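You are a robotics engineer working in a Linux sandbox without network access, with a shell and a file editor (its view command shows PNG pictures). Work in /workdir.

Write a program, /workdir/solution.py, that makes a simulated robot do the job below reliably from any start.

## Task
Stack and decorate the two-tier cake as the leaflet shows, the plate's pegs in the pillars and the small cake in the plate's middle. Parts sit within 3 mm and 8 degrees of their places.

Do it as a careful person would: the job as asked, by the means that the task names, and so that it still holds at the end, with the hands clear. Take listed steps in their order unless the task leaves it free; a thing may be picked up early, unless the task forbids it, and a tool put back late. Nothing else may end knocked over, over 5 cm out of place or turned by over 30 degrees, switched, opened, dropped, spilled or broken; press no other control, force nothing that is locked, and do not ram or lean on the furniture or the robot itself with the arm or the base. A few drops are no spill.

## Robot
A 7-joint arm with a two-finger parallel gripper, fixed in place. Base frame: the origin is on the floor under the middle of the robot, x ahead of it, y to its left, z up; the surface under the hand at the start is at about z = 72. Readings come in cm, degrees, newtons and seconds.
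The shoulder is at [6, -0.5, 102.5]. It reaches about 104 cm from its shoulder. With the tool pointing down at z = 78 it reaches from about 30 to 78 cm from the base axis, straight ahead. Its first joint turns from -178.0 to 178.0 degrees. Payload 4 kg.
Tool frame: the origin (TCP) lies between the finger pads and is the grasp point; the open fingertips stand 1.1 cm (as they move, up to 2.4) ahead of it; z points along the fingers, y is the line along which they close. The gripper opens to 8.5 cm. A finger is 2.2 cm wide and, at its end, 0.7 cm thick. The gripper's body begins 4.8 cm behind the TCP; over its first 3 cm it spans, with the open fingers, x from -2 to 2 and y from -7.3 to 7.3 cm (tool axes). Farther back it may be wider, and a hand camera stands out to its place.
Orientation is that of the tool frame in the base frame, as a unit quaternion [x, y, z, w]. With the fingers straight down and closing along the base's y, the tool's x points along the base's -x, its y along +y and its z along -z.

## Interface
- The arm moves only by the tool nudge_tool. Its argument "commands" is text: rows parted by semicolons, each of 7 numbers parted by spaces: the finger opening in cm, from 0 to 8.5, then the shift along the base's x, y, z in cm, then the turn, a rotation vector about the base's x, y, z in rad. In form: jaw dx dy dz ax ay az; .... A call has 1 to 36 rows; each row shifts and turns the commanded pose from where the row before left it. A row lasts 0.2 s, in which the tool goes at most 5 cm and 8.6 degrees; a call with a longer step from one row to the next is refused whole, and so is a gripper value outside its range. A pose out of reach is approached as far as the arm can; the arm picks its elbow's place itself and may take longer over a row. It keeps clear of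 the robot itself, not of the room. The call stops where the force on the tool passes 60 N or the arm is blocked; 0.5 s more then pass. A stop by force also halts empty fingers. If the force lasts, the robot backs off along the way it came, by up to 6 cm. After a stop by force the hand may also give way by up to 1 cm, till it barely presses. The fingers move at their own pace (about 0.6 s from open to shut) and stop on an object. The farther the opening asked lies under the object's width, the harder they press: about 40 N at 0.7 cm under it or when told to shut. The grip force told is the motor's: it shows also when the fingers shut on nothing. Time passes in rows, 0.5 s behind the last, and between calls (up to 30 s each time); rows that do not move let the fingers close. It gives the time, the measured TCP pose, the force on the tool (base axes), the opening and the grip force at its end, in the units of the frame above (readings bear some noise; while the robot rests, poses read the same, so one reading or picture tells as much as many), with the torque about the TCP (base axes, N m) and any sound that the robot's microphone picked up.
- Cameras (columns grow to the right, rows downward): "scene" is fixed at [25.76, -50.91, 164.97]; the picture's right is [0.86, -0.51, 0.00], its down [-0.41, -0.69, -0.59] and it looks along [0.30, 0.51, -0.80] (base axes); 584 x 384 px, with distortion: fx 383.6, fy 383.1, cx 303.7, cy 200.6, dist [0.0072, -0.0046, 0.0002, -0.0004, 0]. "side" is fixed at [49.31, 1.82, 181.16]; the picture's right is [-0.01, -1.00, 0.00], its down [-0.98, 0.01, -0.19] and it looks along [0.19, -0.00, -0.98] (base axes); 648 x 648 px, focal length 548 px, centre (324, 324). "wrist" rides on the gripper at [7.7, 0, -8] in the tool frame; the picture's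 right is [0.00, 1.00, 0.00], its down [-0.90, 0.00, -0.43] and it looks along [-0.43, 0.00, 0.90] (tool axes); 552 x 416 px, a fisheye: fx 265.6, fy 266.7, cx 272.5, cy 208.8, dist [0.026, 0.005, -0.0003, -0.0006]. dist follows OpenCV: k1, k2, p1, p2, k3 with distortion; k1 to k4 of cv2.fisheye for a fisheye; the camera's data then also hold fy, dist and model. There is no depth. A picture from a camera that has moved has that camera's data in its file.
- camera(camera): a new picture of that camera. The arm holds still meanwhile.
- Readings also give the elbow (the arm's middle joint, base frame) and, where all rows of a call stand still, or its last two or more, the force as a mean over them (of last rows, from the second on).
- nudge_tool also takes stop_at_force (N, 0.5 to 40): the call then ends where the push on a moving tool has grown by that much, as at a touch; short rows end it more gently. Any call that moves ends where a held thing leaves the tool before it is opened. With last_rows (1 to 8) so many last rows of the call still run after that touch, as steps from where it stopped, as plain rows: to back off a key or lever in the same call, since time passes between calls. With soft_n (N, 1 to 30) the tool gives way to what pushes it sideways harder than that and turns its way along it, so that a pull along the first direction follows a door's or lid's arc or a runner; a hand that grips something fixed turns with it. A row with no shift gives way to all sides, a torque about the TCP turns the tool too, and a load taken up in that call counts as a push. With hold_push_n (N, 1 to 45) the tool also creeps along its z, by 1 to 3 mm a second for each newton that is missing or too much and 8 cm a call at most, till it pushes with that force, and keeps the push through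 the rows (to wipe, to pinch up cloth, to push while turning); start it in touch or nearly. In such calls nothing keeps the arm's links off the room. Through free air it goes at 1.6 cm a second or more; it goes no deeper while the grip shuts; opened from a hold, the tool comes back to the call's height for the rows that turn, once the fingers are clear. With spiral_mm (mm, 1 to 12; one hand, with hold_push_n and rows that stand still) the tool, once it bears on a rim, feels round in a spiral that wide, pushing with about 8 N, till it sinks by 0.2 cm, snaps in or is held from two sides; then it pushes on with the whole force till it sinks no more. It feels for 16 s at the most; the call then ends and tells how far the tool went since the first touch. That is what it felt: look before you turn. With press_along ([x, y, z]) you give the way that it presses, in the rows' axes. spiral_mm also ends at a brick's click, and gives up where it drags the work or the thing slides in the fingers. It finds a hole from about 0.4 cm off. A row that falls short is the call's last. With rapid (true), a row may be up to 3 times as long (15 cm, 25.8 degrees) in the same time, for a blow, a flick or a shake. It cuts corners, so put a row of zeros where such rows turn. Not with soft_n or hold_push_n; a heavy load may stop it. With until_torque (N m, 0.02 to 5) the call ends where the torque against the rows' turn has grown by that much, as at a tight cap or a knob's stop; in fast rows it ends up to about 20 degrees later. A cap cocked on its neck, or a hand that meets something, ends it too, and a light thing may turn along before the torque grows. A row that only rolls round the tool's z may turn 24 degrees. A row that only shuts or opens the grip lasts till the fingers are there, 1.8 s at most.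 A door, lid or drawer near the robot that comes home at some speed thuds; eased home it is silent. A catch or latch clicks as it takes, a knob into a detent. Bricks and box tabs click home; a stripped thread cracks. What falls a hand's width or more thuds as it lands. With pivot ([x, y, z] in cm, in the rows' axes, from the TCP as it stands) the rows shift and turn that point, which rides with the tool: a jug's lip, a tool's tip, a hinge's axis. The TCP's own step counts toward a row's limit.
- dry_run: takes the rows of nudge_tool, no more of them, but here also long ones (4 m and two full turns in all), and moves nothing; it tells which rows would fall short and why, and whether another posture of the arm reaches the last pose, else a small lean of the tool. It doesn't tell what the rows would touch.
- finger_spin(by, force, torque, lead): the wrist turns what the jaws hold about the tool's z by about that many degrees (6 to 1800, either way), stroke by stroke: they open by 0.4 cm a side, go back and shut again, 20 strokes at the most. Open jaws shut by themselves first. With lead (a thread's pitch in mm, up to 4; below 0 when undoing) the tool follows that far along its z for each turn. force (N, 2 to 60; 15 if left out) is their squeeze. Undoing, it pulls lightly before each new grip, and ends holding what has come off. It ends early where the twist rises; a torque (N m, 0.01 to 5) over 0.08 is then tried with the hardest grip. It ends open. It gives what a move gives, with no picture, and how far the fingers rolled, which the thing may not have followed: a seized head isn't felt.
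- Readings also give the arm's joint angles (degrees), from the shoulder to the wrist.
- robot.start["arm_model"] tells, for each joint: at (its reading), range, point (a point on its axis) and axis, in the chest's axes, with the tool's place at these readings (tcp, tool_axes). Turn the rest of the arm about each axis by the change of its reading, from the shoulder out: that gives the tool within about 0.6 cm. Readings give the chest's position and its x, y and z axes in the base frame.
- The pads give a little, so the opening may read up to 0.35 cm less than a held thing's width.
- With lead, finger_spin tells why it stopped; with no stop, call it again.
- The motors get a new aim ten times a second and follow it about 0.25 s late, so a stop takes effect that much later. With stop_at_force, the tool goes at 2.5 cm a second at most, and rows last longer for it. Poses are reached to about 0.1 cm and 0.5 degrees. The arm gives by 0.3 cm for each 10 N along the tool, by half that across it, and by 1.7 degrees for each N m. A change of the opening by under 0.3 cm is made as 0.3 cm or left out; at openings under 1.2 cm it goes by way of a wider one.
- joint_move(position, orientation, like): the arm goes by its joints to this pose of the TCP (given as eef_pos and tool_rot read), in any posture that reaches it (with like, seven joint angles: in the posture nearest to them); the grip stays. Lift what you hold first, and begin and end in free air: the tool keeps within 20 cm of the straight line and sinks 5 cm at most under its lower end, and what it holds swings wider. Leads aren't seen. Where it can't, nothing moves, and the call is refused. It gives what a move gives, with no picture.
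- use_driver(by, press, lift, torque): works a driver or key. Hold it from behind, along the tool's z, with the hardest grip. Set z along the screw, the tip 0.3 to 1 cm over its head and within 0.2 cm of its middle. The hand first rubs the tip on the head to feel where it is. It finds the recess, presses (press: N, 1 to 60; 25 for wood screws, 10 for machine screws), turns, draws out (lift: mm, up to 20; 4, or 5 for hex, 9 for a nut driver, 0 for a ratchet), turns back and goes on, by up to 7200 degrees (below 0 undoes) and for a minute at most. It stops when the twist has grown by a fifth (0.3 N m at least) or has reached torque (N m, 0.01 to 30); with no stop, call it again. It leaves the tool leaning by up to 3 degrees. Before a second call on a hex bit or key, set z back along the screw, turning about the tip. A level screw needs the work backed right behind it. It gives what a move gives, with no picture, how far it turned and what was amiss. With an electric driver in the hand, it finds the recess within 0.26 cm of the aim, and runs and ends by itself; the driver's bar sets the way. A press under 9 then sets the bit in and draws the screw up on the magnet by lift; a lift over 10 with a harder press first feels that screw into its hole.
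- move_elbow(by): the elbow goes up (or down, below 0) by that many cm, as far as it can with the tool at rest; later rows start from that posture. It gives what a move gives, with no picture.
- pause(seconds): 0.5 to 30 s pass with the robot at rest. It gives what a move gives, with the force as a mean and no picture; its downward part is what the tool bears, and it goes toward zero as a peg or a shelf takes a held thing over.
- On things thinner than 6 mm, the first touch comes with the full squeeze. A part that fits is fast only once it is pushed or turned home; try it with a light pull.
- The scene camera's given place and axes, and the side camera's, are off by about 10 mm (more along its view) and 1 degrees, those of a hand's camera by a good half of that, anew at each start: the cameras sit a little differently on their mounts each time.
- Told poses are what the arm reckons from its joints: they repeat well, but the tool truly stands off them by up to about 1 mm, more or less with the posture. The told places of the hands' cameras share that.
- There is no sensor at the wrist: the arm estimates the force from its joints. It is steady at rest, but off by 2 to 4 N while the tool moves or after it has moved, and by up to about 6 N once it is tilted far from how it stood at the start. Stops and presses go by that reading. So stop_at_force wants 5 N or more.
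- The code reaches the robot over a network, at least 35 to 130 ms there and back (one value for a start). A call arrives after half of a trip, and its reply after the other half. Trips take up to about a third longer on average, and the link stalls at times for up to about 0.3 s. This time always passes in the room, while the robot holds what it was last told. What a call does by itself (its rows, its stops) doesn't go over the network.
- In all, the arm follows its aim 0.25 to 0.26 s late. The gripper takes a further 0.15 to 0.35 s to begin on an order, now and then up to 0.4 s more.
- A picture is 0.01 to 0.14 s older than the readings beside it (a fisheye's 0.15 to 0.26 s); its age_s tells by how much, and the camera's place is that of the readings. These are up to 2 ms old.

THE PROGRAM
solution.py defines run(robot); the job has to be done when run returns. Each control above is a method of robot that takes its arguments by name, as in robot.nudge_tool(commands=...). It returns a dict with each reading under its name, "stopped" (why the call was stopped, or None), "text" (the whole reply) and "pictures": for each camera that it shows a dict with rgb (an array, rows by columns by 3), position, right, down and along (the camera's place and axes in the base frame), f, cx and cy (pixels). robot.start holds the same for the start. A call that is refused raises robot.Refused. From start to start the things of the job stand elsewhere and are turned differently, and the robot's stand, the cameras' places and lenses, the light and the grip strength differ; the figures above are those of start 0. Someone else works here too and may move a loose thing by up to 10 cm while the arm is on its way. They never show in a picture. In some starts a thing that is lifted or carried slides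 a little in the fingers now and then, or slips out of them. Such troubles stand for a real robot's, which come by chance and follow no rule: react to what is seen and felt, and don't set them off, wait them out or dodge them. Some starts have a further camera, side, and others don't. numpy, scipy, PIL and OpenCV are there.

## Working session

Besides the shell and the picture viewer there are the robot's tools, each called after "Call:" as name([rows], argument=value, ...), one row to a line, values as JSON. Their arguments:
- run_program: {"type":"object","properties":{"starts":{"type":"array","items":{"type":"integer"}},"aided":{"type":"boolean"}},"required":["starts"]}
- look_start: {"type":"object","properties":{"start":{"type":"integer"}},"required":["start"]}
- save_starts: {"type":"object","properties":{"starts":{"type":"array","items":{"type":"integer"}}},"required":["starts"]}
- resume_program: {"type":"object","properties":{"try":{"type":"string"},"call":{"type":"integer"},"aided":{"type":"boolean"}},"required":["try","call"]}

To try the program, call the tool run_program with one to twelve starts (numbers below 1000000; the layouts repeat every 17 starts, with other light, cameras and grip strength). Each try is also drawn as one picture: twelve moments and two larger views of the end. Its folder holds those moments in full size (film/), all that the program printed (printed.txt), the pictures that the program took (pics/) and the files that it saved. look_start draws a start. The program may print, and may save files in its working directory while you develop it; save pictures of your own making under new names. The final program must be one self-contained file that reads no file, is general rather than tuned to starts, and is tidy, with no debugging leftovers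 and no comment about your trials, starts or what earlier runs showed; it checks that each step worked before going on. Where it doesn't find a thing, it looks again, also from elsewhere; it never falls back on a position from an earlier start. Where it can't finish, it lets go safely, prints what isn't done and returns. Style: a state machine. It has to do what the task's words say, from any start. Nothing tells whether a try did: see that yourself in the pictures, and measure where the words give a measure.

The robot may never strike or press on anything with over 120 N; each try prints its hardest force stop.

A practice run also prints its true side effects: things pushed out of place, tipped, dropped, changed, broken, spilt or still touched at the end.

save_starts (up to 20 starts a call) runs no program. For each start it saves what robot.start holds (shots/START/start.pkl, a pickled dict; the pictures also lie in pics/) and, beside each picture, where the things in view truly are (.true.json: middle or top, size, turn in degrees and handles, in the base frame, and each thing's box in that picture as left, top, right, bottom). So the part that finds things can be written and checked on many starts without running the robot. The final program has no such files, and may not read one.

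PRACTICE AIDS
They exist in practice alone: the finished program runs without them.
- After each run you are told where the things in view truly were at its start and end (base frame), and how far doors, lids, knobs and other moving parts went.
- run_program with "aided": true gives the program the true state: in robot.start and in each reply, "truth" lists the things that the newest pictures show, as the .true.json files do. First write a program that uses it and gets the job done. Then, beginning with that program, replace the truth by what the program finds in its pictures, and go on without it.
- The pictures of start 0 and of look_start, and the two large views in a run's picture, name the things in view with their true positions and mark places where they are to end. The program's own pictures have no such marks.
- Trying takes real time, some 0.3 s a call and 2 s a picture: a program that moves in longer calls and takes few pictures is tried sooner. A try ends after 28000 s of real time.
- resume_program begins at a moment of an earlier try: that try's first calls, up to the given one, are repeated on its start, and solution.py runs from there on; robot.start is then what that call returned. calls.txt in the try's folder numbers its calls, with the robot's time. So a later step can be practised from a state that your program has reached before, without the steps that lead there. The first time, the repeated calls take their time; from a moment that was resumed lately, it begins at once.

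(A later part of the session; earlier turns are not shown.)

```bash
cd /workdir && cat src/20_arm.py
```

```text
# ---------------------------------------------------------------------- the arm

JAW_OPEN = 8.5
PAD_HALF_WIDTH = 1.1
PAD_THICKNESS = 0.75
CAMERA_SEAT = np.array([7.7, 0.0, -8.0])


def fingertip(gap):
    """How far the fingertips stand ahead of the TCP at an opening."""
    return math.sqrt(5.75 ** 2 - (gap / 2 - 0.57) ** 2) - 3.3


def finger_balls(gap):
    """Balls (x, y, z, radius; tool frame) that fill both fingers."""
    tip, y = fingertip(gap), gap / 2
    balls = [(x, y + out, tip, 0.0) for x in (-1.1, 1.1) for out in (0, PAD_THICKNESS)]
    balls += [(x, y + 0.38, tip - back, 0.38) for x in (-0.75, 0, 0.75) for back in (0.38, 1.1, 1.9, 2.7, 3.4)]
    elbow = 5.2 + 0.15 * gap
    for x in (-0.7, 0.7):
        balls += [(x, y + 1.0, tip - 3.0, 0.6), (x, y + 1.6, tip - 4.2, 0.8), (x, y + 2.4, tip - 5.1, 0.7),
                  (x, (y + 2.4 + elbow) / 2, (tip - 11.9) / 2, 0.8), (x, elbow, -6.8, 0.8), (x, 4.6, -8.4, 0.9),
                  (1.8 * x, y + 0.9, tip - 4.6, 0.6), (1.8 * x, y / 2 + 1.1, (tip - 10.6) / 2, 0.6)]
    balls = np.array(balls)
    return np.vstack([balls, balls * [1, -1, 1, 1]])


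def hand_balls(gap):
    """Balls that fill the fingers, the palm, the camera and the wrist."""
    palm = [(0, y, -6.8, 2.0) for y in (-2, 0, 2)] + [(0, 0, z, 4.0) for z in (-11.5, -14)]
    flange = [(-2.3, y, -10.4, 1.5) for y in (-1.4, 0, 1.4)]
    camera = [(7.7, y, -9, 2.2) for y in (-1, 1)] + [(5, 0, -11, 2.0)]
    wrist = [(0, 0, z, 4.8) for z in np.arange(-18, -32, -3.25)]
    return np.vstack([finger_balls(gap), palm, flange, camera, wrist])


def hand_clearance(solids, poses, balls):
    """For each tool pose, the clearance of balls that ride with the tool."""
    p, R = np.array([pose.p for pose in poses]), np.array([pose.R for pose in poses])
    return clearance(solids, balls[:, :3] @ R.transpose(0, 2, 1) + p[:, None], balls[:, 3])


def level_way(start, goal, rise=0.0, long_way=False, count=11):
    """Poses up from one pose, across and down to another, on which a level x axis stays level."""
    turn = wrap(azimuth_of(goal.x) - azimuth_of(start.x))
    turn -= long_way * math.copysign(360, turn)
    first, last = (pose.moved((max(start.p[2], goal.p[2]) + rise - pose.p[2]) * UP) for pose in (start, goal))
    unturned = last.turned(spin(UP, -turn), last.p)
    across = [first.towards(unturned, share) for share in np.linspace(0, 1, count)]
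    across = [pose.turned(spin(UP, share * turn), pose.p) for pose, share in zip(across, np.linspace(0, 1, count))]
    return [start, start.towards(first, 0.5), *across, last.towards(goal, 0.5), goal]


class Kinematics:
    """Forward and inverse kinematics of the shoulder-elbow-wrist arm (radians)."""

    def __init__(self, start):
        model, chest = start['arm_model'], np.array(start['chest position'], float)
        self.zero, self.limits = np.radians(model['at']), np.radians(model['range'])
        self.points, self.axes = np.array(model['point']) + chest, unit(model['axis'])
        self.tool = Pose(np.array(model['tcp']) + chest, Rotation.from_quat(start['tool_rot']).as_matrix())
        self.shoulder = np.append(self.points[0, :2], self.points[1, 2])
        self.lengths = norm(np.diff([*self.points[1::2], self.tool.p], axis=0))

    def forward(self, q):
        """Tool positions and rotations, joint points and joint axes for rows of joint angles."""
        R, t = np.tile(np.eye(3), (len(q), 1, 1)), np.zeros((len(q), 3))
        points, joint_axes = [], []
        for point, axis, angle in zip(self.points, self.axes, (q - self.zero).T):
            points.append(R @ point + t)
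            joint_axes.append(R @ axis)
            R = R @ Rotation.from_rotvec(angle[:, None] * axis).as_matrix()
            t = points[-1] - R @ point
        return R @ self.tool.p + t, R @ self.tool.R, np.stack(points, 1), np.stack(joint_axes, 1)

    def pose(self, q):
        p, R = self.forward(q[None])[:2]
        return Pose(p[0], R[0])

    def postures(self, poses):
        """Rough joint angles [pose, variant] for some elbow swivels and both wrist flips, and their strain."""
        p, R = np.array([pose.p for pose in poses]), np.array([pose.R for pose in poses])
        upper, fore, hand = self.lengths
        reach = p - hand * R[:, :, 2] - self.shoulder
        span, along = norm(reach), unit(reach)
        rise = unit(UP - along * along[:, 2:])
        lead = (span ** 2 + upper ** 2 - fore ** 2) / (2 * span)
        bulge = np.sqrt(np.maximum(upper ** 2 - lead ** 2, 0))
        angles, strains = [], []
        for swivel in np.radians([0, -20, 20, -40, 40]):
            elbow = along * lead[:, None] + bulge[:, None] * (math.cos(swivel) * rise
                                                              + math.sin(swivel) * np.cross(along, rise))
            q1 = np.arctan2(elbow[:, 1], elbow[:, 0])
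            q2 = np.arccos(np.clip(elbow[:, 2] / upper, -1, 1))
            link = Rotation.from_euler('ZY', np.column_stack([q1, q2]))
            forearm = link.inv().apply(unit(reach - elbow))
            q3, q4 = np.arctan2(forearm[:, 1], forearm[:, 0]), np.arccos(np.clip(forearm[:, 2], -1, 1))
            link = link * Rotation.from_euler('ZY', np.column_stack([q3, q4]))
            W = link.inv().as_matrix() @ (R * [-1, -1, 1])
            for flip in (1, -1):
                q5 = np.arctan2(flip * W[:, 1, 2], flip * W[:, 0, 2])
                q6 = flip * np.arccos(np.clip(W[:, 2, 2], -1, 1))
                q7 = np.arctan2(flip * W[:, 2, 1], -flip * W[:, 2, 0])
                q = np.column_stack([q1, q2, -q3, q4, -q5, q6, -q7])
                room = np.degrees(np.minimum(q - self.limits[:, 0], self.limits[:, 1] - q))
                room[:, 5] = np.minimum(room[:, 5], np.degrees(np.abs(q6)) - 8)
                strain = (np.maximum(1 - room / [30, 30, 30, 20, 50, 15, 40], 0) ** 2).sum(1)
                strain += 1.5 * swivel ** 2 + 0.1 * q5 ** 2 + 0.02 * q7 ** 2
                angles.append(q)
                strains.append(np.where((room.min(1) > 2) & (span < upper + fore - 0.2), strain, np.inf))
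        return np.stack(angles, 1), np.stack(strains, 1)

    def exact(self, q, pose):
        """The joint angles next to q that put the tool at the pose."""
        for _ in range(8):
            p, R, points, joint_axes = (value[0] for value in self.forward(q[None]))
            error = np.append(pose.p - p, 30 * Pose(p, R).turn_to(pose))
            jacobian = np.vstack([np.cross(joint_axes, p - points).T, 30 * joint_axes.T])
            q = q + jacobian.T @ np.linalg.solve(jacobian @ jacobian.T + 3 * np.eye(6), error)
        return q

    def body(self, q, balls):
        """Centres and radii of the balls on the tool and along the forearm, for rows of joint angles."""
        p, R, points, _ = self.forward(q)
        share = np.linspace(0, 1, 7)[:, None]
        forearm = points[:, 3, None] * (1 - share) + points[:, 5, None] * share
        centres = np.concatenate([balls[:, :3] @ R.transpose(0, 2, 1) + p[:, None], forearm], 1)
        return centres, np.append(balls[:, 3], np.full(len(share), 5.5))


class Arm:
    """Moves the tool and keeps the latest readings."""

    def __init__(self, robot):
        self.robot = robot
        self.kinematics = Kinematics(robot.start)
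        self.jaw = JAW_OPEN
        self.load = np.zeros((0, 4))
        self._read(robot.start)
        self.aim = self.pose
        self.way_out = None     # the pose in free air from which the work at hand began

    def _read(self, reply):
        self.pose = Pose(reply['eef_pos'], Rotation.from_quat(reply['tool_rot']).as_matrix())
        self.q = np.radians(reply['joint angles'])
        self.gap, self.squeeze = reply['finger_gap'], reply['gripper_force']
        self.force = np.array(reply['contact_force'], float)
        self.stopped = reply['stopped']

    def balls(self):
        return np.vstack([hand_balls(self.gap), self.load])

    def rows(self, rows, **options):
        """Run rows of (opening, shift, turn) in one call."""
        text = '; '.join(' '.join(f'{value:.4f}' for value in (jaw, *shift, *turn)) for jaw, shift, turn in rows)
        self._read(self.robot.nudge_tool(commands=text, **options))
        for self.jaw, shift, turn in rows:
            self.aim = Pose(self.aim.p + shift, Rotation.from_rotvec(turn).as_matrix() @ self.aim.R)
        if self.stopped or not self.is_at(self.aim, 0.6, 3):
            self.aim = self.pose

    def is_at(self, pose, within, degrees):
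        return norm(pose.p - self.pose.p) < within and np.degrees(norm(self.pose.turn_to(pose))) < degrees

    def set_jaw(self, opening):
        self.rows([(min(max(opening, 0.0), JAW_OPEN), np.zeros(3), np.zeros(3))])

    def pinch(self, width, press):
        """Shut the fingers on a rigid part, press cm under its width; True if they have met it."""
        for deeper in (0, 0.3):
            self.set_jaw(width - press - deeper)
            self.rest()
            if self.squeeze > 4:
                break
        return self.squeeze > 4 and width - 0.6 < self.gap < width + 0.7

    def grips(self):
        return self.squeeze > 4 and self.gap > 0.25

    def rest(self):
        """Stand still until the arm has settled."""
        self._read(self.robot.pause(seconds=0.5))

    def _stride(self, goal, speed, **options):
        shift, turn = goal.p - self.aim.p, self.aim.turn_to(goal)
        count = max(1, math.ceil(max(norm(shift) / (0.2 * speed), np.degrees(norm(turn)) / min(8, 0.8 * speed))))
        self.rows([(self.jaw, shift / count, turn / count)] * min(count, 36), **options)
        return count <= 36

    def line(self, goal, speed=20.0):
        """Move straight to a pose at a speed in cm/s."""
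        for _ in range(6):
            if self.is_at(goal, 0.02, 0.1):
                return
            if self._stride(goal, speed) and self.is_at(goal, 0.3 if self.stopped else 0.6, 3):
                return
            if self.stopped and 'held thing' not in self.stopped:
                break
        raise Setback(f'the tool did not get to its goal ({self.stopped or "out of reach"})')

    def withdraw(self):
        """Go back to free air from the work at hand."""
        way_out, self.way_out = self.way_out, None
        if way_out:
            self.line(way_out, 4)

    def feel(self, goal, speed, force):
        """Move slowly to a pose; True if something was touched on the way."""
        for _ in range(6):
            if self._stride(goal, speed, stop_at_force=force) or self.stopped:
                break
        return bool(self.stopped)

    def creep(self, goals, point, speed, force):
        """Feel through some poses, steering a point (tool frame) by its readings; gives how far short it ends."""
        for goal in goals:
            if self.feel(self.aim.moved(goal(point) - self.pose(point)), speed, force):
                break
        return norm(goals[-1](point) - self.pose(point))

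    def lower(self, goal, point, heights, speed=0.35, force=6.0):
        """Creep down through some heights over a pose."""
        return self.creep([goal.moved(height * UP) for height in heights], point, speed, force)

    def strain(self, tracks, solids, onward=False):
        """For each track (poses to pass on straight moves) the strain of the easiest posture, and how it begins.

        With onward, the tracks begin where the arm stands, in the posture that it has.
        """
        q, strain = self.kinematics.postures([pose for track in tracks for pose in track])
        able = np.isfinite(strain)
        if able.any():
            clear = clearance(solids, *self.kinematics.body(q[able], np.zeros((0, 4))))
            strain[able] += np.where(clear > 0.5, np.maximum(1 - clear / 5, 0), np.inf)
        q = q.reshape(len(tracks), -1, *q.shape[1:])
        strain = strain.reshape(q.shape[:3]).max(1)
        strain[np.abs(np.diff(q, axis=1)).max((1, 3), initial=0) > 1.2] = np.inf
        change = norm(q[:, 0] - self.q)
        strain += np.where(change < 2.2, 0, np.inf) if onward else 0.03 * change
        best, index = strain.argmin(1), np.arange(len(tracks))
        return strain[index, best], q[index, 0, best]

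    def rate(self, tracks, solids, balls, least, ample, onward=False):
        """The cost of each track: its strain, plus more the less room the balls on the tool have."""
        clear = hand_clearance(solids, [pose for track in tracks for pose in track], balls).reshape(len(tracks), -1).min(1)
        costs = np.where(clear > least, 2 * np.maximum((ample - clear) / (ample - least), 0) ** 2, np.inf)
        free = np.flatnonzero(np.isfinite(costs))
        if len(free):
            costs[free] += self.strain([tracks[index] for index in free], solids, onward)[0]
        return costs

    def travel_to_best(self, tracks, costs, solids):
        """Go to the beginning of the cheapest track that can be got to; gives its index."""
        for _ in range(2):
            for index in cheapest(costs, 6):
                way = self._way(tracks[index], solids)
                if way:
                    self.way_out = None
                    for start, end in zip(way, way[1:]):
                        self._swing(start, end, tracks[index][0] if end is way[-1] else self.kinematics.pose(end))
                    self.line(tracks[index][0])
                    self.way_out = tracks[index][0]
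                    return index
            self._climb(solids)
        raise Setback('there is no clear way to a pose')

    def _climb(self, solids):
        """Make the straight move that gains the most room without coming nearer to anything."""
        shifts = [up * UP - back * self.pose.z - pull * unit(level(self.pose.p))
                  for up, back, pull in itertools.product((0, 5, 10), (0, 6), (0, 6))]
        tracks = [[self.pose.moved(share * shift) for share in (0, 0.15, 0.3, 0.6, 1)] for shift in shifts]
        room = np.array([hand_clearance(solids, track, self.balls()) for track in tracks])
        costs = np.where(room.min(1) > min(room[0, 0] - 0.1, 2), -np.minimum(room[:, -1], 10), np.inf)
        for index in cheapest(costs + self.strain(tracks, solids, True)[0], 1):
            self.way_out = None
            self.line(tracks[index][-1], 8)

    def glide_to_best(self, tracks, costs, solids, speed=10.0):
        """Like travel_to_best, but on straight moves that keep the tool's x axis level; None if there is no way."""
        for index in cheapest(costs, 12):
            rises = np.repeat((0, 5, 11, 18), 2)
            ways = [level_way(self.pose, tracks[index][0], rise, number % 2) for number, rise in enumerate(rises)]
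            effort = self.rate(ways, solids, self.balls(), 1.2, 2.5, True) + rises / 10 + np.tile((0, 1), 4)
            effort += self.strain([way + tracks[index] for way in ways], solids, True)[0]
            for best in cheapest(effort, 1):
                self.way_out = None
                for pose in ways[best][1:]:
                    self.line(pose, speed)
                self.way_out = tracks[index][0]
                return index
        return None

    def travel(self, track, solids):
        self.travel_to_best([track], [0.0], solids)

    def _way(self, track, solids):
        """The postures to pass, by the joints, on the lowest clear way to a track; None if there is none."""
        goal = track[0]
        strain, rough = self.strain([track], solids)
        if not np.isfinite(strain[0]):
            return None
        last = self.kinematics.exact(rough[0], goal)
        if self._is_clear([self.q, last], solids):
            return [self.q, last]
        for rise, pull in sorted(itertools.product((4, 8, 13, 19, 26), (0, 8, 16)), key=sum):
            height = max(self.pose.p[2], goal.p[2]) + rise
            over = [self.kinematics.exact(q, pose.moved(UP * (height - pose.p[2]) - pull * unit(level(pose.p))))
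                    for q, pose in ((self.q, self.pose), (last, goal))]
            if self._is_clear([self.q, *over, last], solids):
                return [self.q, *over, last]
        return None

    def _is_clear(self, way, solids):
        q = np.vstack([np.linspace(a, b, 2 + int(np.abs(b - a).max() / 0.04)) for a, b in zip(way, way[1:])])
        limits = self.kinematics.limits
        if (np.array(way[1:]) < limits[:, 0]).any() or (np.array(way[1:]) > limits[:, 1]).any():
            return False
        centres, radii = self.kinematics.body(q, self.balls())
        clear = clearance(solids, centres, radii)
        wanted = np.minimum(2.5, np.minimum(*(clear[end] - 0.3 + 0.3 * norm(centres - centres[end]).max(1)
                                              for end in (0, -1))))
        return bool((clear >= wanted).all())

    def _swing(self, start, end, pose, depth=0):
        """Go by the joints from one posture to the next, in halves where the robot would take a detour."""
        track = self.kinematics.forward(np.linspace(start, end, 9))[0]
        direct = (norm(track - np.linspace(track[0], track[-1], 9)).max() < 14
                  and track[:, 2].min() > min(track[0, 2], track[-1, 2]) - 3)
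        if direct:
            try:
                self._read(self.robot.joint_move(position=pose.p.tolist(), like=np.degrees(end).tolist(),
                                                 orientation=Rotation.from_matrix(pose.R).as_quat().tolist()))
                self.aim = self.pose
            except self.robot.Refused:
                direct = False
        if not direct:
            if depth >= 3:
                raise Setback('the arm refuses a move')
            middle = (start + end) / 2
            self._swing(start, middle, self.kinematics.pose(middle), depth + 1)
            self._swing(middle, end, pose, depth + 1)
        elif not self.is_at(pose, 2.0, 6):
            raise Setback(f'the arm stopped on its way ({self.stopped})')
```

```bash
cd /workdir && cat src/60_scene.py
```

```text
# ---------------------------------------------------------------------- the scene

@dataclass(eq=False)
class Part:
    kind: Kind
    pose: Pose
    placed: bool = False

    @property
    def middle(self):
        return self.kind.middle(self.pose)

    @property
    def top(self):
        return self.pose([0, 0, self.kind.height])


class Scene:
    """Where things were last seen, and the solids that the arm has to keep off."""
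    WANTED = {SMALL: 1, PLATE: 1, ROSE: 1, WREATH: 1, HEART: 1, PILLAR: 4}

    def __init__(self):
        self.board = self.large = self.held = None
        self.parts, self.holders = [], []
        self.stand, self.furniture = box(Pose(), (-20, -17, 0), (20, 17, 87)), []
        self.unseen = [box(Pose(), (-100, -100, 0), (100, 100, 88))]

    def set_board(self, board):
        self.board = board
        self.holders = [Part(HOLDER, board * Pose(place), True) for place in HOLDER_PLACES]

    def furnish(self, view):
        """The board lies on a table, with a laden bench behind it and a cart at its right."""
        bench = steel_edge(view, self.board.p + 15.5 * UP, EX, 19.7) - 0.3
        cart = steel_edge(view, self.board.p + 14.3 * UP, -EY, 39.8) - 0.2
        self.furniture = [box(Pose(self.board.p), *corners) for corners in (
            ((-23, -42, -30), (23, 42, TABLE_TOP - BOARD_TOP)),
            ((bench, -60, -30), (80, 60, 16)), ((25, -60, -30), (80, 60, 33)), ((30, -60, -30), (80, 60, 44)),
            ((-40, -90, -30), (40, -cart, 14.7)), ((-40, -90, -30), (40, -cart - 3, 19)))]

    def cover(self):
        """Keep the arm over everything that may stand on the table, till it has been seen."""
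        self.unseen = [box(self.board, (-23, -42, -30), (23, 42, 9))]

    def move_tower(self, pose):
        """Put the large cake at a pose, with all that has been placed on it."""
        change = pose * self.large.pose.inverse()
        for part in self.parts:
            if part.placed:
                part.pose = change * part.pose

    def tower(self):
        """The large cake with the wide parts on it, as one kind of part."""
        local = self.large.pose.inverse()
        return replace(LARGE, pieces=[(local * part.pose)(piece) for kind in (LARGE, PLATE, SMALL)
                                      for part in self.placed(kind) for piece in kind.pieces[:2 - (kind is PLATE)]])

    def move_top_tier(self, shift):
        for part in self.parts:
            if part.placed and part.kind in (SMALL, WREATH, HEART):
                part.pose = part.pose.moved(shift)

    def move_board(self, shift):
        """Shift the board with all that is on it."""
        self.set_board(self.board.moved(shift))
        for part in self.parts:
            if part is not self.held:
                part.pose = part.pose.moved(shift)

    def loose(self, kind):
        return [part for part in self.parts if part.kind is kind and not part.placed]

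    def placed(self, kind):
        return [part for part in self.parts if part.kind is kind and part.placed]

    def holes(self):
        return self.large.pose(HOLES + LARGE_HEIGHT * UP)

    def is_free(self, hole):
        return not any(norm(level(part.pose.p - hole)) < 1.5 for part in self.placed(ROSE) + self.placed(PILLAR))

    def base_of(self, kind):
        """The placed part that a part of this kind goes on; for the plate, the cake under its pillars."""
        return self.placed({SMALL: PLATE, WREATH: SMALL, HEART: SMALL}.get(kind, LARGE))[0]

    def seats(self, kind):
        """The poses, all equally right, that the next part of a kind may end in."""
        if kind is PILLAR:
            place = max((hole for hole in self.holes()[1:] if self.is_free(hole)), key=norm) - SPIGOT * UP
        elif kind is PLATE:
            place = np.mean([pillar.top for pillar in self.placed(PILLAR)], axis=0) - PEG * UP
        else:
            place = self.base_of(kind).top - (SPIGOT if kind in (ROSE, HEART) else 0) * UP
        yaws = range(0, 360, 90 if kind in (PLATE, HEART) else 15)
        return [upright(place, azimuth_of(self.large.pose.x) + yaw) for yaw in yaws]

    def free_spots(self, count=8):
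        """The roomiest places on the board, away from the way that the small cake has to go."""
        spots = grid(self.board, *(BOARD_HALF - 7), 3).reshape(-1, 3)
        room = np.minimum(clearance(self.things(), spots[:, None] + UP, 0.0), 9 - overhang(self.board, spots) / 10)
        for cake in self.loose(SMALL):
            room -= 5 * (norm(spots - cake.pose.p) < 24)
        return spots[cheapest(-room, count)]

    def floor_under(self, point):
        """The height of the top that lies under a point."""
        tops = [part.top[2] for part in self.parts if part.placed and part.kind in (LARGE, PLATE, SMALL)
                and part.top[2] < point[2] + 1 and norm(level(point - part.top)) < part.kind.drums[-1][0] + 1]
        return max(tops, default=BOARD_TOP if overhang(self.board, point) < 1 else TABLE_TOP)

    def room(self):
        board = [box(self.board, (*-BOARD_HALF, -1), (*BOARD_HALF, 0))] if self.board else []
        return [self.stand] + self.furniture + board

    def things(self, *without):
        parts = [part for part in self.parts + self.holders if part is not self.held and part not in without]
        return self.unseen + [solid for part in parts for solid in part.kind.solids(part.pose)]

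    def solids(self, *without):
        return self.room() + self.things(*without)


class Eyes:
    """Moves the wrist camera about, measures things and keeps the scene up to date."""

    def __init__(self, arm, scene):
        self.arm, self.scene, self.camera = arm, scene, Camera(arm)
        self.surveys = 0

    def look(self):
        return self.camera.look()

    def look_from(self, poses, costs):
        """Take a picture from the best of some tool poses."""
        tracks, solids = [[pose] for pose in poses], self.scene.solids()
        self.arm.travel_to_best(tracks, costs + self.arm.rate(tracks, solids, self.arm.balls(), 1.5, 3), solids)
        return self.look()

    def look_like(self, target, distance, azimuth, lean, sight):
        """Take a picture from about a given viewpoint."""
        changes = np.array(list(itertools.product((0, 3, 6), (0, 15, -15, 30, -30, 50, -50), (0, 10, -10, 20, -20))))
        poses = [viewpoint(target, distance + far, azimuth + turn, lean + tip, sight) for far, turn, tip in changes]
        return self.look_from(poses, np.abs(changes) @ [1 / 4, 1 / 30, 1 / 20])

    def look_at(self, target, distance, side=UP, off=0.0, ignore=()):
        """Take a picture of a point, unobstructed, from off degrees beside the direction side."""
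        options = np.array(list(itertools.product((0, 4, 9), range(-150, 181, 30), (-20, 0, 14, 28, 42))))
        poses = [viewpoint(target, distance + far, azimuth, lean, 14) for far, azimuth, lean in options]
        sights = np.array([pose(CAMERA_SEAT) - target for pose in poses])
        lines = target + np.linspace(0.15, 1, 12)[:, None] * sights[:, None]
        hidden = clearance(self.scene.things(*ignore), lines, 1.0) < 0
        astray = np.abs(np.degrees(np.arccos(np.clip(unit(sights) @ unit(side), -1, 1))) - off)
        turns = np.array([norm(self.arm.pose.turn_to(pose)) for pose in poses])
        steep = unit(sights)[:, 2] > 0.68
        return self.look_from(poses, options[:, 0] / 8 + astray / 15 + turns / 6 + 3 * hidden + 3 * ~steep)

    def survey(self):
        """Look over the whole table and find the board, the large cake and all loose parts."""
        scene = self.scene
        views = [] if scene.board else [self._find_board()]
        scene.cover()
        aside = (0, 5, -5)[self.surveys % 3]
        self.surveys += 1
        for ahead, left in ((6, 25), (-9, 25), (-9, 0), (6, 0), (6, -25), (-9, -25)):
            views.append(self.look_like(scene.board((ahead + aside / 2, left + aside, 0)), 30, 3 * aside, 12, 12))
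        if scene.large is None:
            self._calibrate(views)
        scene.set_board(fit_board(scene.board, views[-6:]))
        self._find_parts(views[-6:])
        scene.unseen = []

    def _find_board(self):
        for azimuth, height in ((0, 112), (20, 116), (-20, 116)):
            self.arm.travel([Pose((48, -4, height), axes(heading(azimuth, 72), heading(azimuth)))], self.scene.solids())
            view = self.look()
            board = find_board(view)
            if board:
                self.scene.set_board(fit_board(board, [view]))
                self.scene.furnish(view)
                return view
        raise Setback('the board is not seen')

    def _calibrate(self, views):
        guess = self.scene.board.moved(LARGE_HEIGHT * UP)
        tops = [hole_sightings(view, guess.moved(ahead * guess.x + left * guess.y))[0] for view in views[-4:-2]
                for ahead, left in itertools.product((0, -4.5, 4.5, -9, 9), (0, -4.5, 4.5, -9, 9))]
        top = next((top for top in tops if top), None)
        if top is None:
            raise Setback('the large cake is not seen')
        close = [self.look_like(top.p, distance, azimuth_of(top.p) + azimuth, lean, sight)
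                 for distance, azimuth, lean, sight in ((20, 0, 10, 12), (16, 75, 0, 5), (18, 75, 40, 10),
                                                        (18, 0, 40, 10), (18, -75, 40, 10), (16, -75, 0, 5))]
        top = calibrate(self.camera, close + nearest_views(views, top.p, 7), top)
        self.scene.large = Part(LARGE, top.moved(-LARGE_HEIGHT * UP), True)
        self.scene.parts.append(self.scene.large)

    def _find_parts(self, views):
        scene, search = self.scene, Search(views, self.scene.board)
        self._find_tower(search)
        scene.parts = [part for part in scene.parts if part.placed]
        for part in scene.parts:
            search.blank(part.kind, part.pose)
        for kind, count in scene.WANTED.items():
            if kind is PILLAR:
                for holder in scene.holders:
                    search.blank(HOLDER, holder.pose)
            for _ in range(count - len(scene.placed(kind))):
                pose = search.find(kind)
                if pose:
                    scene.parts.append(Part(kind, pose))

    def _find_tower(self, search):
        """Follow the large cake if it no longer stands where it stood."""
        large = self.scene.large
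        views = nearest_views(search.views, large.middle, 4)
        pose, shares = fit(self.scene.tower(), large.pose, views, np.array([0.5, 0.5, 0.1, 0.1, 0.1, 0.1]))
        if shares.mean() < 0.4:
            pose = Search(search.views, search.board).find(LARGE) or large.pose
        if norm(level(pose.p - large.pose.p)) > 0.3:
            guess = large.pose.moved(level(pose.p - large.pose.p) + LARGE_HEIGHT * UP)
            top = next(filter(None, (hole_sightings(view, guess)[0] for view in views)), guess)
            self.scene.move_tower(top.moved(-LARGE_HEIGHT * UP))

    def refit(self, part, views, least=0.6):
        """Fit a resting part in views; False, and nothing changed, if one of them does not confirm it."""
        pose, shares = settle(part.kind, part.pose, views)
        confirmed = shares.mean() > least and shares.min() > least - 0.15
        if confirmed:
            part.pose = laid_flat(part.kind, pose, views)
        return confirmed

    def two_views(self, part, side=UP):
        """Two close pictures of a part, 35 degrees apart."""
        distance = 13 + 0.6 * part.kind.size
        first = self.look_at(part.middle, distance, side, 10, [part])
        return [first, self.look_at(part.middle, distance, first.pose.p - part.middle, 35, [part])]

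    def locate(self, part):
        """Measure a loose part and its neighbours from close by; gives the views."""
        views = self.two_views(part)
        if not self.refit(part, views):
            raise Setback(f'the {part.kind.name} is not where it was')
        for other in self.scene.parts:
            if other is not part and not other.placed and norm(other.middle - part.middle) < 11:
                self.refit(other, views)
        return views

    def measure_placed(self, part):
        """The pose of a part that should stand in its place, or None if it is not seen there."""
        for side in (UP, heading(120, -60), heading(240, -60)):
            views = self.two_views(part, side)
            if part.kind in (ROSE, PILLAR):
                self.follow_holes(views[0])
            if part.kind is PILLAR:
                offsets = np.vstack([dot_offsets(view, part.top[None], 1.2) for view in views])
                if norm(offsets[0] - offsets[1]) < 0.25:
                    return part.pose.moved(offsets.mean(0))
            else:
                pose, shares = settle(part.kind, part.pose, views)
                if shares.mean() > 0.45:
                    return pose
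        return None

    def measure_top_tier(self):
        """Look straight down on the small cake; gives the shift that takes it to the middle of the plate."""
        scene = self.scene
        cake, plate = scene.placed(SMALL)[0], scene.placed(PLATE)[0]
        view = self.look_at(cake.top, 14, ignore=scene.parts)
        sliding = np.array([0.6, 0.6, 0.05, 0.1, 0.1, 0.001])
        pose, shares = fit(PLATE, plate.pose, [view], sliding, reaches=(18, 12, 8, 5, 3, 2.5))
        if shares[0] < 0.5:
            raise Setback('the rim of the plate is not seen')
        scene.move_tower(scene.large.pose.moved(level(pose.p - plate.pose.p)))
        shift = hole_offset(view, cake.pose, 1.0 if scene.placed(WREATH) else 3.0)
        for wreath in scene.placed(WREATH):
            pose, shares = fit(WREATH, wreath.pose, [view], sliding + [0, 0, 0, 0, 0, 10])
            seen = level(pose.p - wreath.pose.p) if shares[0] > 0.5 else None
            if scene.placed(HEART):         # it covers the hole
                shift = seen
            elif seen is not None and shift is not None:
                wreath.pose = wreath.pose.moved(seen - shift)
        if shift is None:
            raise Setback('the small cake is not seen on the plate')
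        scene.move_top_tier(shift)
        return level(plate.pose.p - cake.pose.p)

    def follow_holes(self, view):
        """Correct the large cake's place by the open holes that a view shows from above."""
        scene = self.scene
        holes = [hole for hole in scene.holes() if scene.is_free(hole) and angle_between(view.pose.p - hole, UP) < 45]
        offsets = [offset for offset in dot_offsets(view, np.array(holes), 0.6) if not np.isnan(offset[0])] if holes else []
        if offsets:
            scene.move_tower(scene.large.pose.moved(np.median(offsets, axis=0)))

    def confirms_large_cake(self, view):
        self.follow_holes(view)
        leeway = np.array([0.1, 0.1, 0.1, 0.3, 0.3, 0.001])
        return fit(LARGE, self.scene.large.pose, [view], leeway, reaches=(4, 2.5))[1][0] > 0.33

    def show_over_board(self, tools, points, heights=(7, 12)):
        """Poses with these tool orientations that show points (tool frame) against bare board, and their costs."""
        scene = self.scene
        spots = grid(scene.board, *(BOARD_HALF - 5), 4).reshape(-1, 3)
        sight = unit(points.mean(0) - CAMERA_SEAT)
        poses = [Pose(spot + tool.R @ (sight * height / (tool.R @ sight)[2] - points.mean(0)), tool.R)
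                 for tool in tools for spot in spots for height in heights if (tool.R @ sight)[2] < -0.4]
        eyes = np.array([pose(CAMERA_SEAT) for pose in poses])[:, None]
        rays = np.array([pose(points) for pose in poses]) - eyes
        ground = eyes + rays * (BOARD_TOP - eyes[..., 2:]) / np.minimum(rays[..., 2:], -0.1)
        lines = ground[:, :, None] + np.linspace(0, 0.45, 6)[:, None] * (eyes - ground)[:, :, None]
        bare = np.minimum(clearance(scene.things(), lines, 0.0), -overhang(scene.board, ground))
        effort = [norm(pose.p - self.arm.pose.p) / 30 + norm(self.arm.pose.turn_to(pose)) for pose in poses]
        return poses, 4 * np.clip(1 - bare / 2, 0, 1).mean(1) + effort
```

```bash
cd /workdir && cat src/70_pincher.py
```

```text
@dataclass
class Grip:
    """A way to pinch a part across its axis; the camera is on the side of the part's top."""
    height: float           # where on the axis
    slant: float            # degrees by which the fingers point down the axis
    width: float
    cost: float = 0.0
    aside: float = 0.0      # how far the pinched spot lies from the pads' middle, towards the camera

    def pose(self, turn):
        R = axes(heading(turn, self.slant), heading(turn, self.slant - 90))
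        return Pose(self.height * UP - R @ [self.aside, 0, fingertip(self.width) - 1.1], R)

    def bite(self, pose):
        """How far inside the pads' rim the pinched spot lies, with the tool at a pose in the part's frame."""
        x, _, z = pose.inverse()(self.height * UP)
        return min(fingertip(self.width) - z, PAD_HALF_WIDTH - abs(x))


GRIPS = {
    PILLAR: [Grip(4.8, 0, 1.76), Grip(5.5, 0, 1.76), Grip(4.1, 0, 1.76, 0.4), Grip(5.4, -7, 1.76, 0.3),
             Grip(4.8, 12, 1.76, 0.1), Grip(4.6, 30, 1.76, 1.0), Grip(2.3, 0, 2.3, 1.2), Grip(0.9, 0, 1.0, 1.5),
             Grip(7.4, 0, 2.3, 1.5, -0.7)] + [Grip(7.4, slant, 2.3, 1.2) for slant in (-10, 0, 30, 60, 90)],
    ROSE: [Grip(3.4, slant, 3.57, abs(slant - 100) / 50) for slant in (15, 30, 50, 70, 90, 100, 110)],
    WREATH: [Grip(0.8, slant, 5.6, (90 - slant) / 40, -(90 - slant) / 60) for slant in (90, 80, 70, 60)],
    HEART: [Grip(6.25, slant, 4.2, (slant / 40) ** 2, float(np.clip((slant + 6) / 30, -0.55, 0.55)))
            for slant in (-18, -6, 5, 15, 30, 50)] + [Grip(2.2, slant, 1.6, 1.5) for slant in (-25, -6, 15)],
}
PRESS = {PILLAR: 0.8, ROSE: 0.8, WREATH: 0.6, HEART: 0.8}


def raised(tool, gaps, normal, floor):
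    """The tool slid in the plane between its fingers till they stand above a floor at these openings."""
    balls = np.vstack([finger_balls(gap) for gap in gaps])
    lowest = (tool(balls[:, :3]) @ normal - balls[:, 3]).min()
    way = normal - tool.y * (tool.y @ normal)
    return tool.moved(way * max(floor - lowest, 0) / max(way @ normal, 0.2))


def backed(tool, distance):
    return tool.moved(-distance * tool.z)


@dataclass
class Pick:
    """A planned pick: the grip, the tool in the part's frame and the opening to come with."""
    grip: Grip
    pose: Pose
    opening: float
    cost: float


class Pincher(Handler):
    """Handles the rose, the pillars, the wreath and the heart."""
    APPROACH = 7.0
    PROBES = (0, 0, 0.25, -0.25, 0, 0.45, -0.45)    # how far ahead of its place the heart is tried, one after the other

    def __init__(self, arm, scene, eyes):
        super().__init__(arm, scene, eyes)
        self.grip = self.reference = None   # how the part is pinched; the view in which its hold was measured
        self.tried = []                     # the tool poses of earlier picks
        self.probes = 0                     # how often the heart has been tried on the cake

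    def _tool_for(self, part, pick):
        tool = part.pose * pick.pose
        floor = self.scene.floor_under(tool([0, 0, fingertip(pick.grip.width)]))
        return raised(tool, [pick.grip.width, pick.opening], UP, floor + 0.12)

    def _seat_costs(self, part, hold, width, seats):
        """The tracks (hover, seat, retreat) that put a part held so at each seat, and their costs."""
        tools = [seat * hold.inverse() for seat in seats]
        tracks = [[tool.moved(4 * UP - 2 * level(tool.z)), tool, backed(tool, 2.5), backed(tool, 6)] for tool in tools]
        edge_on = np.array([abs(seat.x[0]) for seat in seats]) * (part.kind is HEART)
        return tracks, self.arm.rate(tracks, self.scene.solids(part), hand_balls(width + 1.2), 0.05, 0.6) + edge_on

    def plan(self, part, to_place):
        """The best pick of a part, or None; with to_place, one from which it can be put in its place."""
        kind, picks = part.kind, []
        turns = azimuth_of(-UP @ part.pose.R) + np.arange(0, 360, 10)
        if kind is WREATH:
            turns = range(18, 360, 36)
        elif kind is HEART:
            turns = (90, -90) if part.pose.z[2] > 0.8 else turns[:1]
        for grip in GRIPS[kind]:
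            pose, placing = grip.pose(0), 0.0
            if to_place:
                pose = raised(pose, [grip.width], UP, 0.3 if kind is WREATH else SPIGOT + 0.4)
                hold = (upright((0, 0, 0), turns[0]) * pose).inverse()
                placing = self._seat_costs(part, hold, grip.width, self.scene.seats(kind))[1].min()
            picks += [Pick(grip, upright((0, 0, 0), turn) * pose, grip.width + slack, grip.cost + placing + 0.4 * (slack < 1))
                      for turn in turns for slack in (1.5, 0.8)
                      if np.isfinite(placing) and (part.pose.R @ heading(turn, grip.slant))[2] < 0.1]
        best = None
        for opening in {pick.opening for pick in picks}:
            group = [pick for pick in picks if pick.opening == opening]
            costs = self._pick_costs(part, group, hand_balls(opening))
            for index in cheapest(costs, 1):
                if best is None or costs[index] < best.cost:
                    best = group[index]
                    best.cost = costs[index]
        return best

    def _pick_costs(self, part, picks, balls):
        """The fingers may brush loose pillars aside, but nothing else; a pick that failed is not readily repeated."""
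        scene = self.scene
        yielding = [other for other in scene.loose(PILLAR) if other is not part and other.pose.z[2] < 0.8]
        solids = scene.things(part, *yielding) + [lambda points, solid=solid: 0.4 + 0.5 * solid(points)
                                                  for other in yielding for solid in PILLAR.solids(other.pose)]
        tools = [self._tool_for(part, pick) for pick in picks]
        tracks = [[backed(tool, self.APPROACH), backed(tool, 2), backed(tool, 1), tool, tool.moved(4 * UP)] for tool in tools]
        costs = self.arm.rate(tracks, solids, balls, 0.05, 0.7)
        for index, (pick, tool) in enumerate(zip(picks, tools)):
            bite = pick.grip.bite(part.pose.inverse() * tool)
            repeats = sum(norm(tool.p - old.p) < 0.6 and norm(tool.turn_to(old)) < 0.3 for old in self.tried)
            costs[index] += pick.cost + 3 * abs(tool.y[2]) + 3 * repeats + (4 * max(0.8 - bite, 0) ** 2 if bite > 0.1 else np.inf)
        return np.where(hand_clearance(scene.room(), tools, balls) > 0.05, costs, np.inf)

    def easiest(self, parts):
        return min(parts, key=lambda part: getattr(self.plan(part, True), 'cost', np.inf)) if parts[1:] else parts[0]

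    def take(self, part, to_place):
        arm, scene = self.arm, self.scene
        views = self.eyes.locate(part)
        pick = to_place and self.plan(part, True) or self.plan(part, False)
        if pick is None:
            raise Setback(f'the {part.kind.name} cannot be reached')
        arm.set_jaw(pick.opening)
        tool = self._tool_for(part, pick)
        arm.travel([backed(tool, self.APPROACH), tool, tool.moved(4 * UP)], scene.solids())
        self._confirm_still_there(part, views)
        tool = self._tool_for(part, pick)
        self.tried.append(tool)
        arm.line(backed(tool, 3.5), 10)
        if arm.creep([backed(tool, left) for left in (1.2, 0.4, 0)], (0, 0, fingertip(pick.grip.width)), 2, 9) > 0.3:
            raise Setback(f'the fingers met something beside the {part.kind.name}')
        if not arm.pinch(pick.grip.width, PRESS[part.kind]):
            arm.set_jaw(pick.opening)
            raise Setback(f'the fingers missed the {part.kind.name}')
        self.grip = pick.grip
        self._holding(part, arm.pose.inverse() * part.pose)
        arm.way_out = tool.moved(6 * UP)
        arm.line(tool.moved(3 * UP), 4)
        arm.line(arm.way_out, 10)

    def measure(self):
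        """Show the held part against the bare board and fit it there."""
        arm, kind = self.arm, self.scene.held.kind
        tools = [Pose(R=R) for turn in (0, 60, -60)
                 for R in (spin(UP, turn) @ arm.pose.R, axes(heading(turn, 70), heading(turn)))]
        points = self.hold(np.vstack([circle(radius, z, 4) for radius, *ends in kind.drums for z in ends]))
        view = self.eyes.look_from(*self.eyes.show_over_board(tools, points))
        if not arm.grips():
            raise Setback(f'the {kind.name} has slipped out')
        best = self._fit_hold(view)
        if best is None:
            raise Setback(f'the {kind.name} is not seen between the fingers')
        self._holding(self.scene.held, best)
        self.reference = view

    def _fit_hold(self, view):
        """The hold that a view confirms, the nearer to the expected one the better; None if there is none."""
        kind, best, best_merit = self.scene.held.kind, None, 0.5
        leeway = np.array({ROSE: [0.4, 0.08, 0.4, 2, 10, 15], WREATH: [0.4, 0.08, 0.4, 2, 10, 5],
                           HEART: [0.4, 0.2, 0.4, 5, 10, 5], PILLAR: [0.4, 0.08, 0.4, 2, 10, 0.001]}[kind])
        twists = {ROSE: [spin(UP, 24), spin(UP, -24)], HEART: [spin(EY, 10), spin(EY, -10)]}.get(kind, [])
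        pinched = self.grip.height * UP
        for tilt, slide in itertools.product((0, 15, -15, 30, -30, 50, -50), (0, 0.8, -0.8)):
            for twist in (np.eye(3), *twists):
                guess = self.hold.turned(spin(EY, tilt), self.hold(pinched))
                guess = view.tool * guess.moved(slide * guess.z) * Pose().turned(twist, pinched)
                frame = axes(guess.z, np.cross(view.tool.y, guess.z))
                pose, shares = fit(kind, guess, [view], leeway, frame, (14, 9, 5, 3, 2.5))
                hold = view.tool.inverse() * pose
                merit = shares[0] - min(angle_between(hold.z, self.hold.z) / 100, 0.15)
                if merit > best_merit:
                    best, best_merit = hold, merit
            if best_merit > 0.72:
                break
        return best

    def _has_shifted(self, view, pixels):
        return drift(self.scene.held.kind, self.hold, self.reference, view) > pixels

    def put(self):
        """Put the held part in its place; False if the arm cannot get there with this hold."""
        arm, scene, eyes, part = self.arm, self.scene, self.eyes, self.scene.held
        if part.kind is HEART and self.probes:
            eyes.measure_top_tier()
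        tracks, costs = self._seat_costs(part, self.hold, arm.gap, scene.seats(part.kind))
        if not cheapest(costs, 1):
            return False
        index = arm.travel_to_best(tracks, costs, scene.solids())
        view = eyes.look()
        if scene.base_of(part.kind) is scene.large and not eyes.confirms_large_cake(view):
            if not eyes.confirms_large_cake(eyes.look_at(scene.large.top, 20, ignore=scene.parts)):
                raise Setback('the large cake is not where it was')
            arm.travel(tracks[index], scene.solids())
            view = eyes.look()
        if self._has_shifted(view, 2.5):
            raise Setback(f'the {part.kind.name} has slid in the fingers')
        seat = scene.seats(part.kind)[index]
        tool = seat * self.hold.inverse()
        arm.way_out = tool.moved((1.7 if part.kind is WREATH else 3.5) * UP)
        arm.line(arm.way_out, 6)
        if part.kind is WREATH:
            left = arm.lower(tool, self.hold.p, (1.2, 0.6, 0.1))
        elif part.kind is HEART:
            left = arm.lower(self._enter_hole(tool), self.hold.p, (0.7, 0.1))
        else:
            left = arm.lower(tool, self.hold.p, (3.0, 2.6, 2.2, 1.5, 0.8, 0.1))
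            if 0.25 < left < SPIGOT - 0.5 and not self._has_shifted(eyes.look(), 4):
                left = arm.lower(tool, self.hold.p, (left / 2, 0.1), force=12)      # the spigot is in, but rubs
        if self._has_shifted(eyes.look(), 7) or left > 0.3:
            raise Setback(f'the {part.kind.name} does not go in')
        part.pose, part.placed, self.resting = seat, True, True
        return True

    def _enter_hole(self, tool):
        """Put the heart's tip a little way in; a tip that misses presses the soft cake, and the wreath on it, down."""
        arm = self.arm
        goal = tool.moved(self.PROBES[self.probes % len(self.PROBES)] * np.cross(tool.y, UP))
        self.probes += 1
        arm.lower(goal, self.hold.p, (3.0, 2.6, 2.2))
        before = self.eyes.look()
        left = arm.lower(goal, self.hold.p, (1.7, 1.35))
        if sinking(self.scene.placed(WREATH)[0].pose, before, self.eyes.look()) > 0.22 or left > 0.25:
            raise Setback('the heart misses its hole')
        return goal

    def park(self):
        """Lay the held part on a free spot of the board."""
        arm, scene, part = self.arm, self.scene, self.scene.held
        for drop in (0.15, 0.7, 1.4):
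            rests = [part.kind.resting((middle + drop) * UP, 0, tilt) * upright((0, 0, 0), roll)
                     for tilt, middle, _ in part.kind.rests
                     for roll in range(0, 360 if tilt else 1, 180 if part.kind is HEART else 30)]
            rests = sorted(rests, key=lambda rest: (rest * self.hold.inverse()).z[2])[:2]
            seats = [upright(spot, yaw) * rest for spot in scene.free_spots() for yaw in range(0, 360, 30) for rest in rests]
            tracks, costs = self._seat_costs(part, self.hold, arm.gap, seats)
            if cheapest(costs, 1):
                break
        index = arm.travel_to_best(tracks, costs, scene.solids())
        arm.line(tracks[index][1].moved(UP), 6)
        arm.lower(tracks[index][1], self.hold.p, (0.4, 0), 0.8)
        part.pose, self.resting = seats[index].moved(-drop * UP), True

    def let_go(self):
        arm = self.arm
        arm.way_out = backed(arm.pose, 6)
        arm.set_jaw(self.grip.width + 1.2)
        self.forget()
        arm.rest()
        arm.line(backed(arm.pose, 2.5), 4)
        arm.line(arm.way_out, 10)
```

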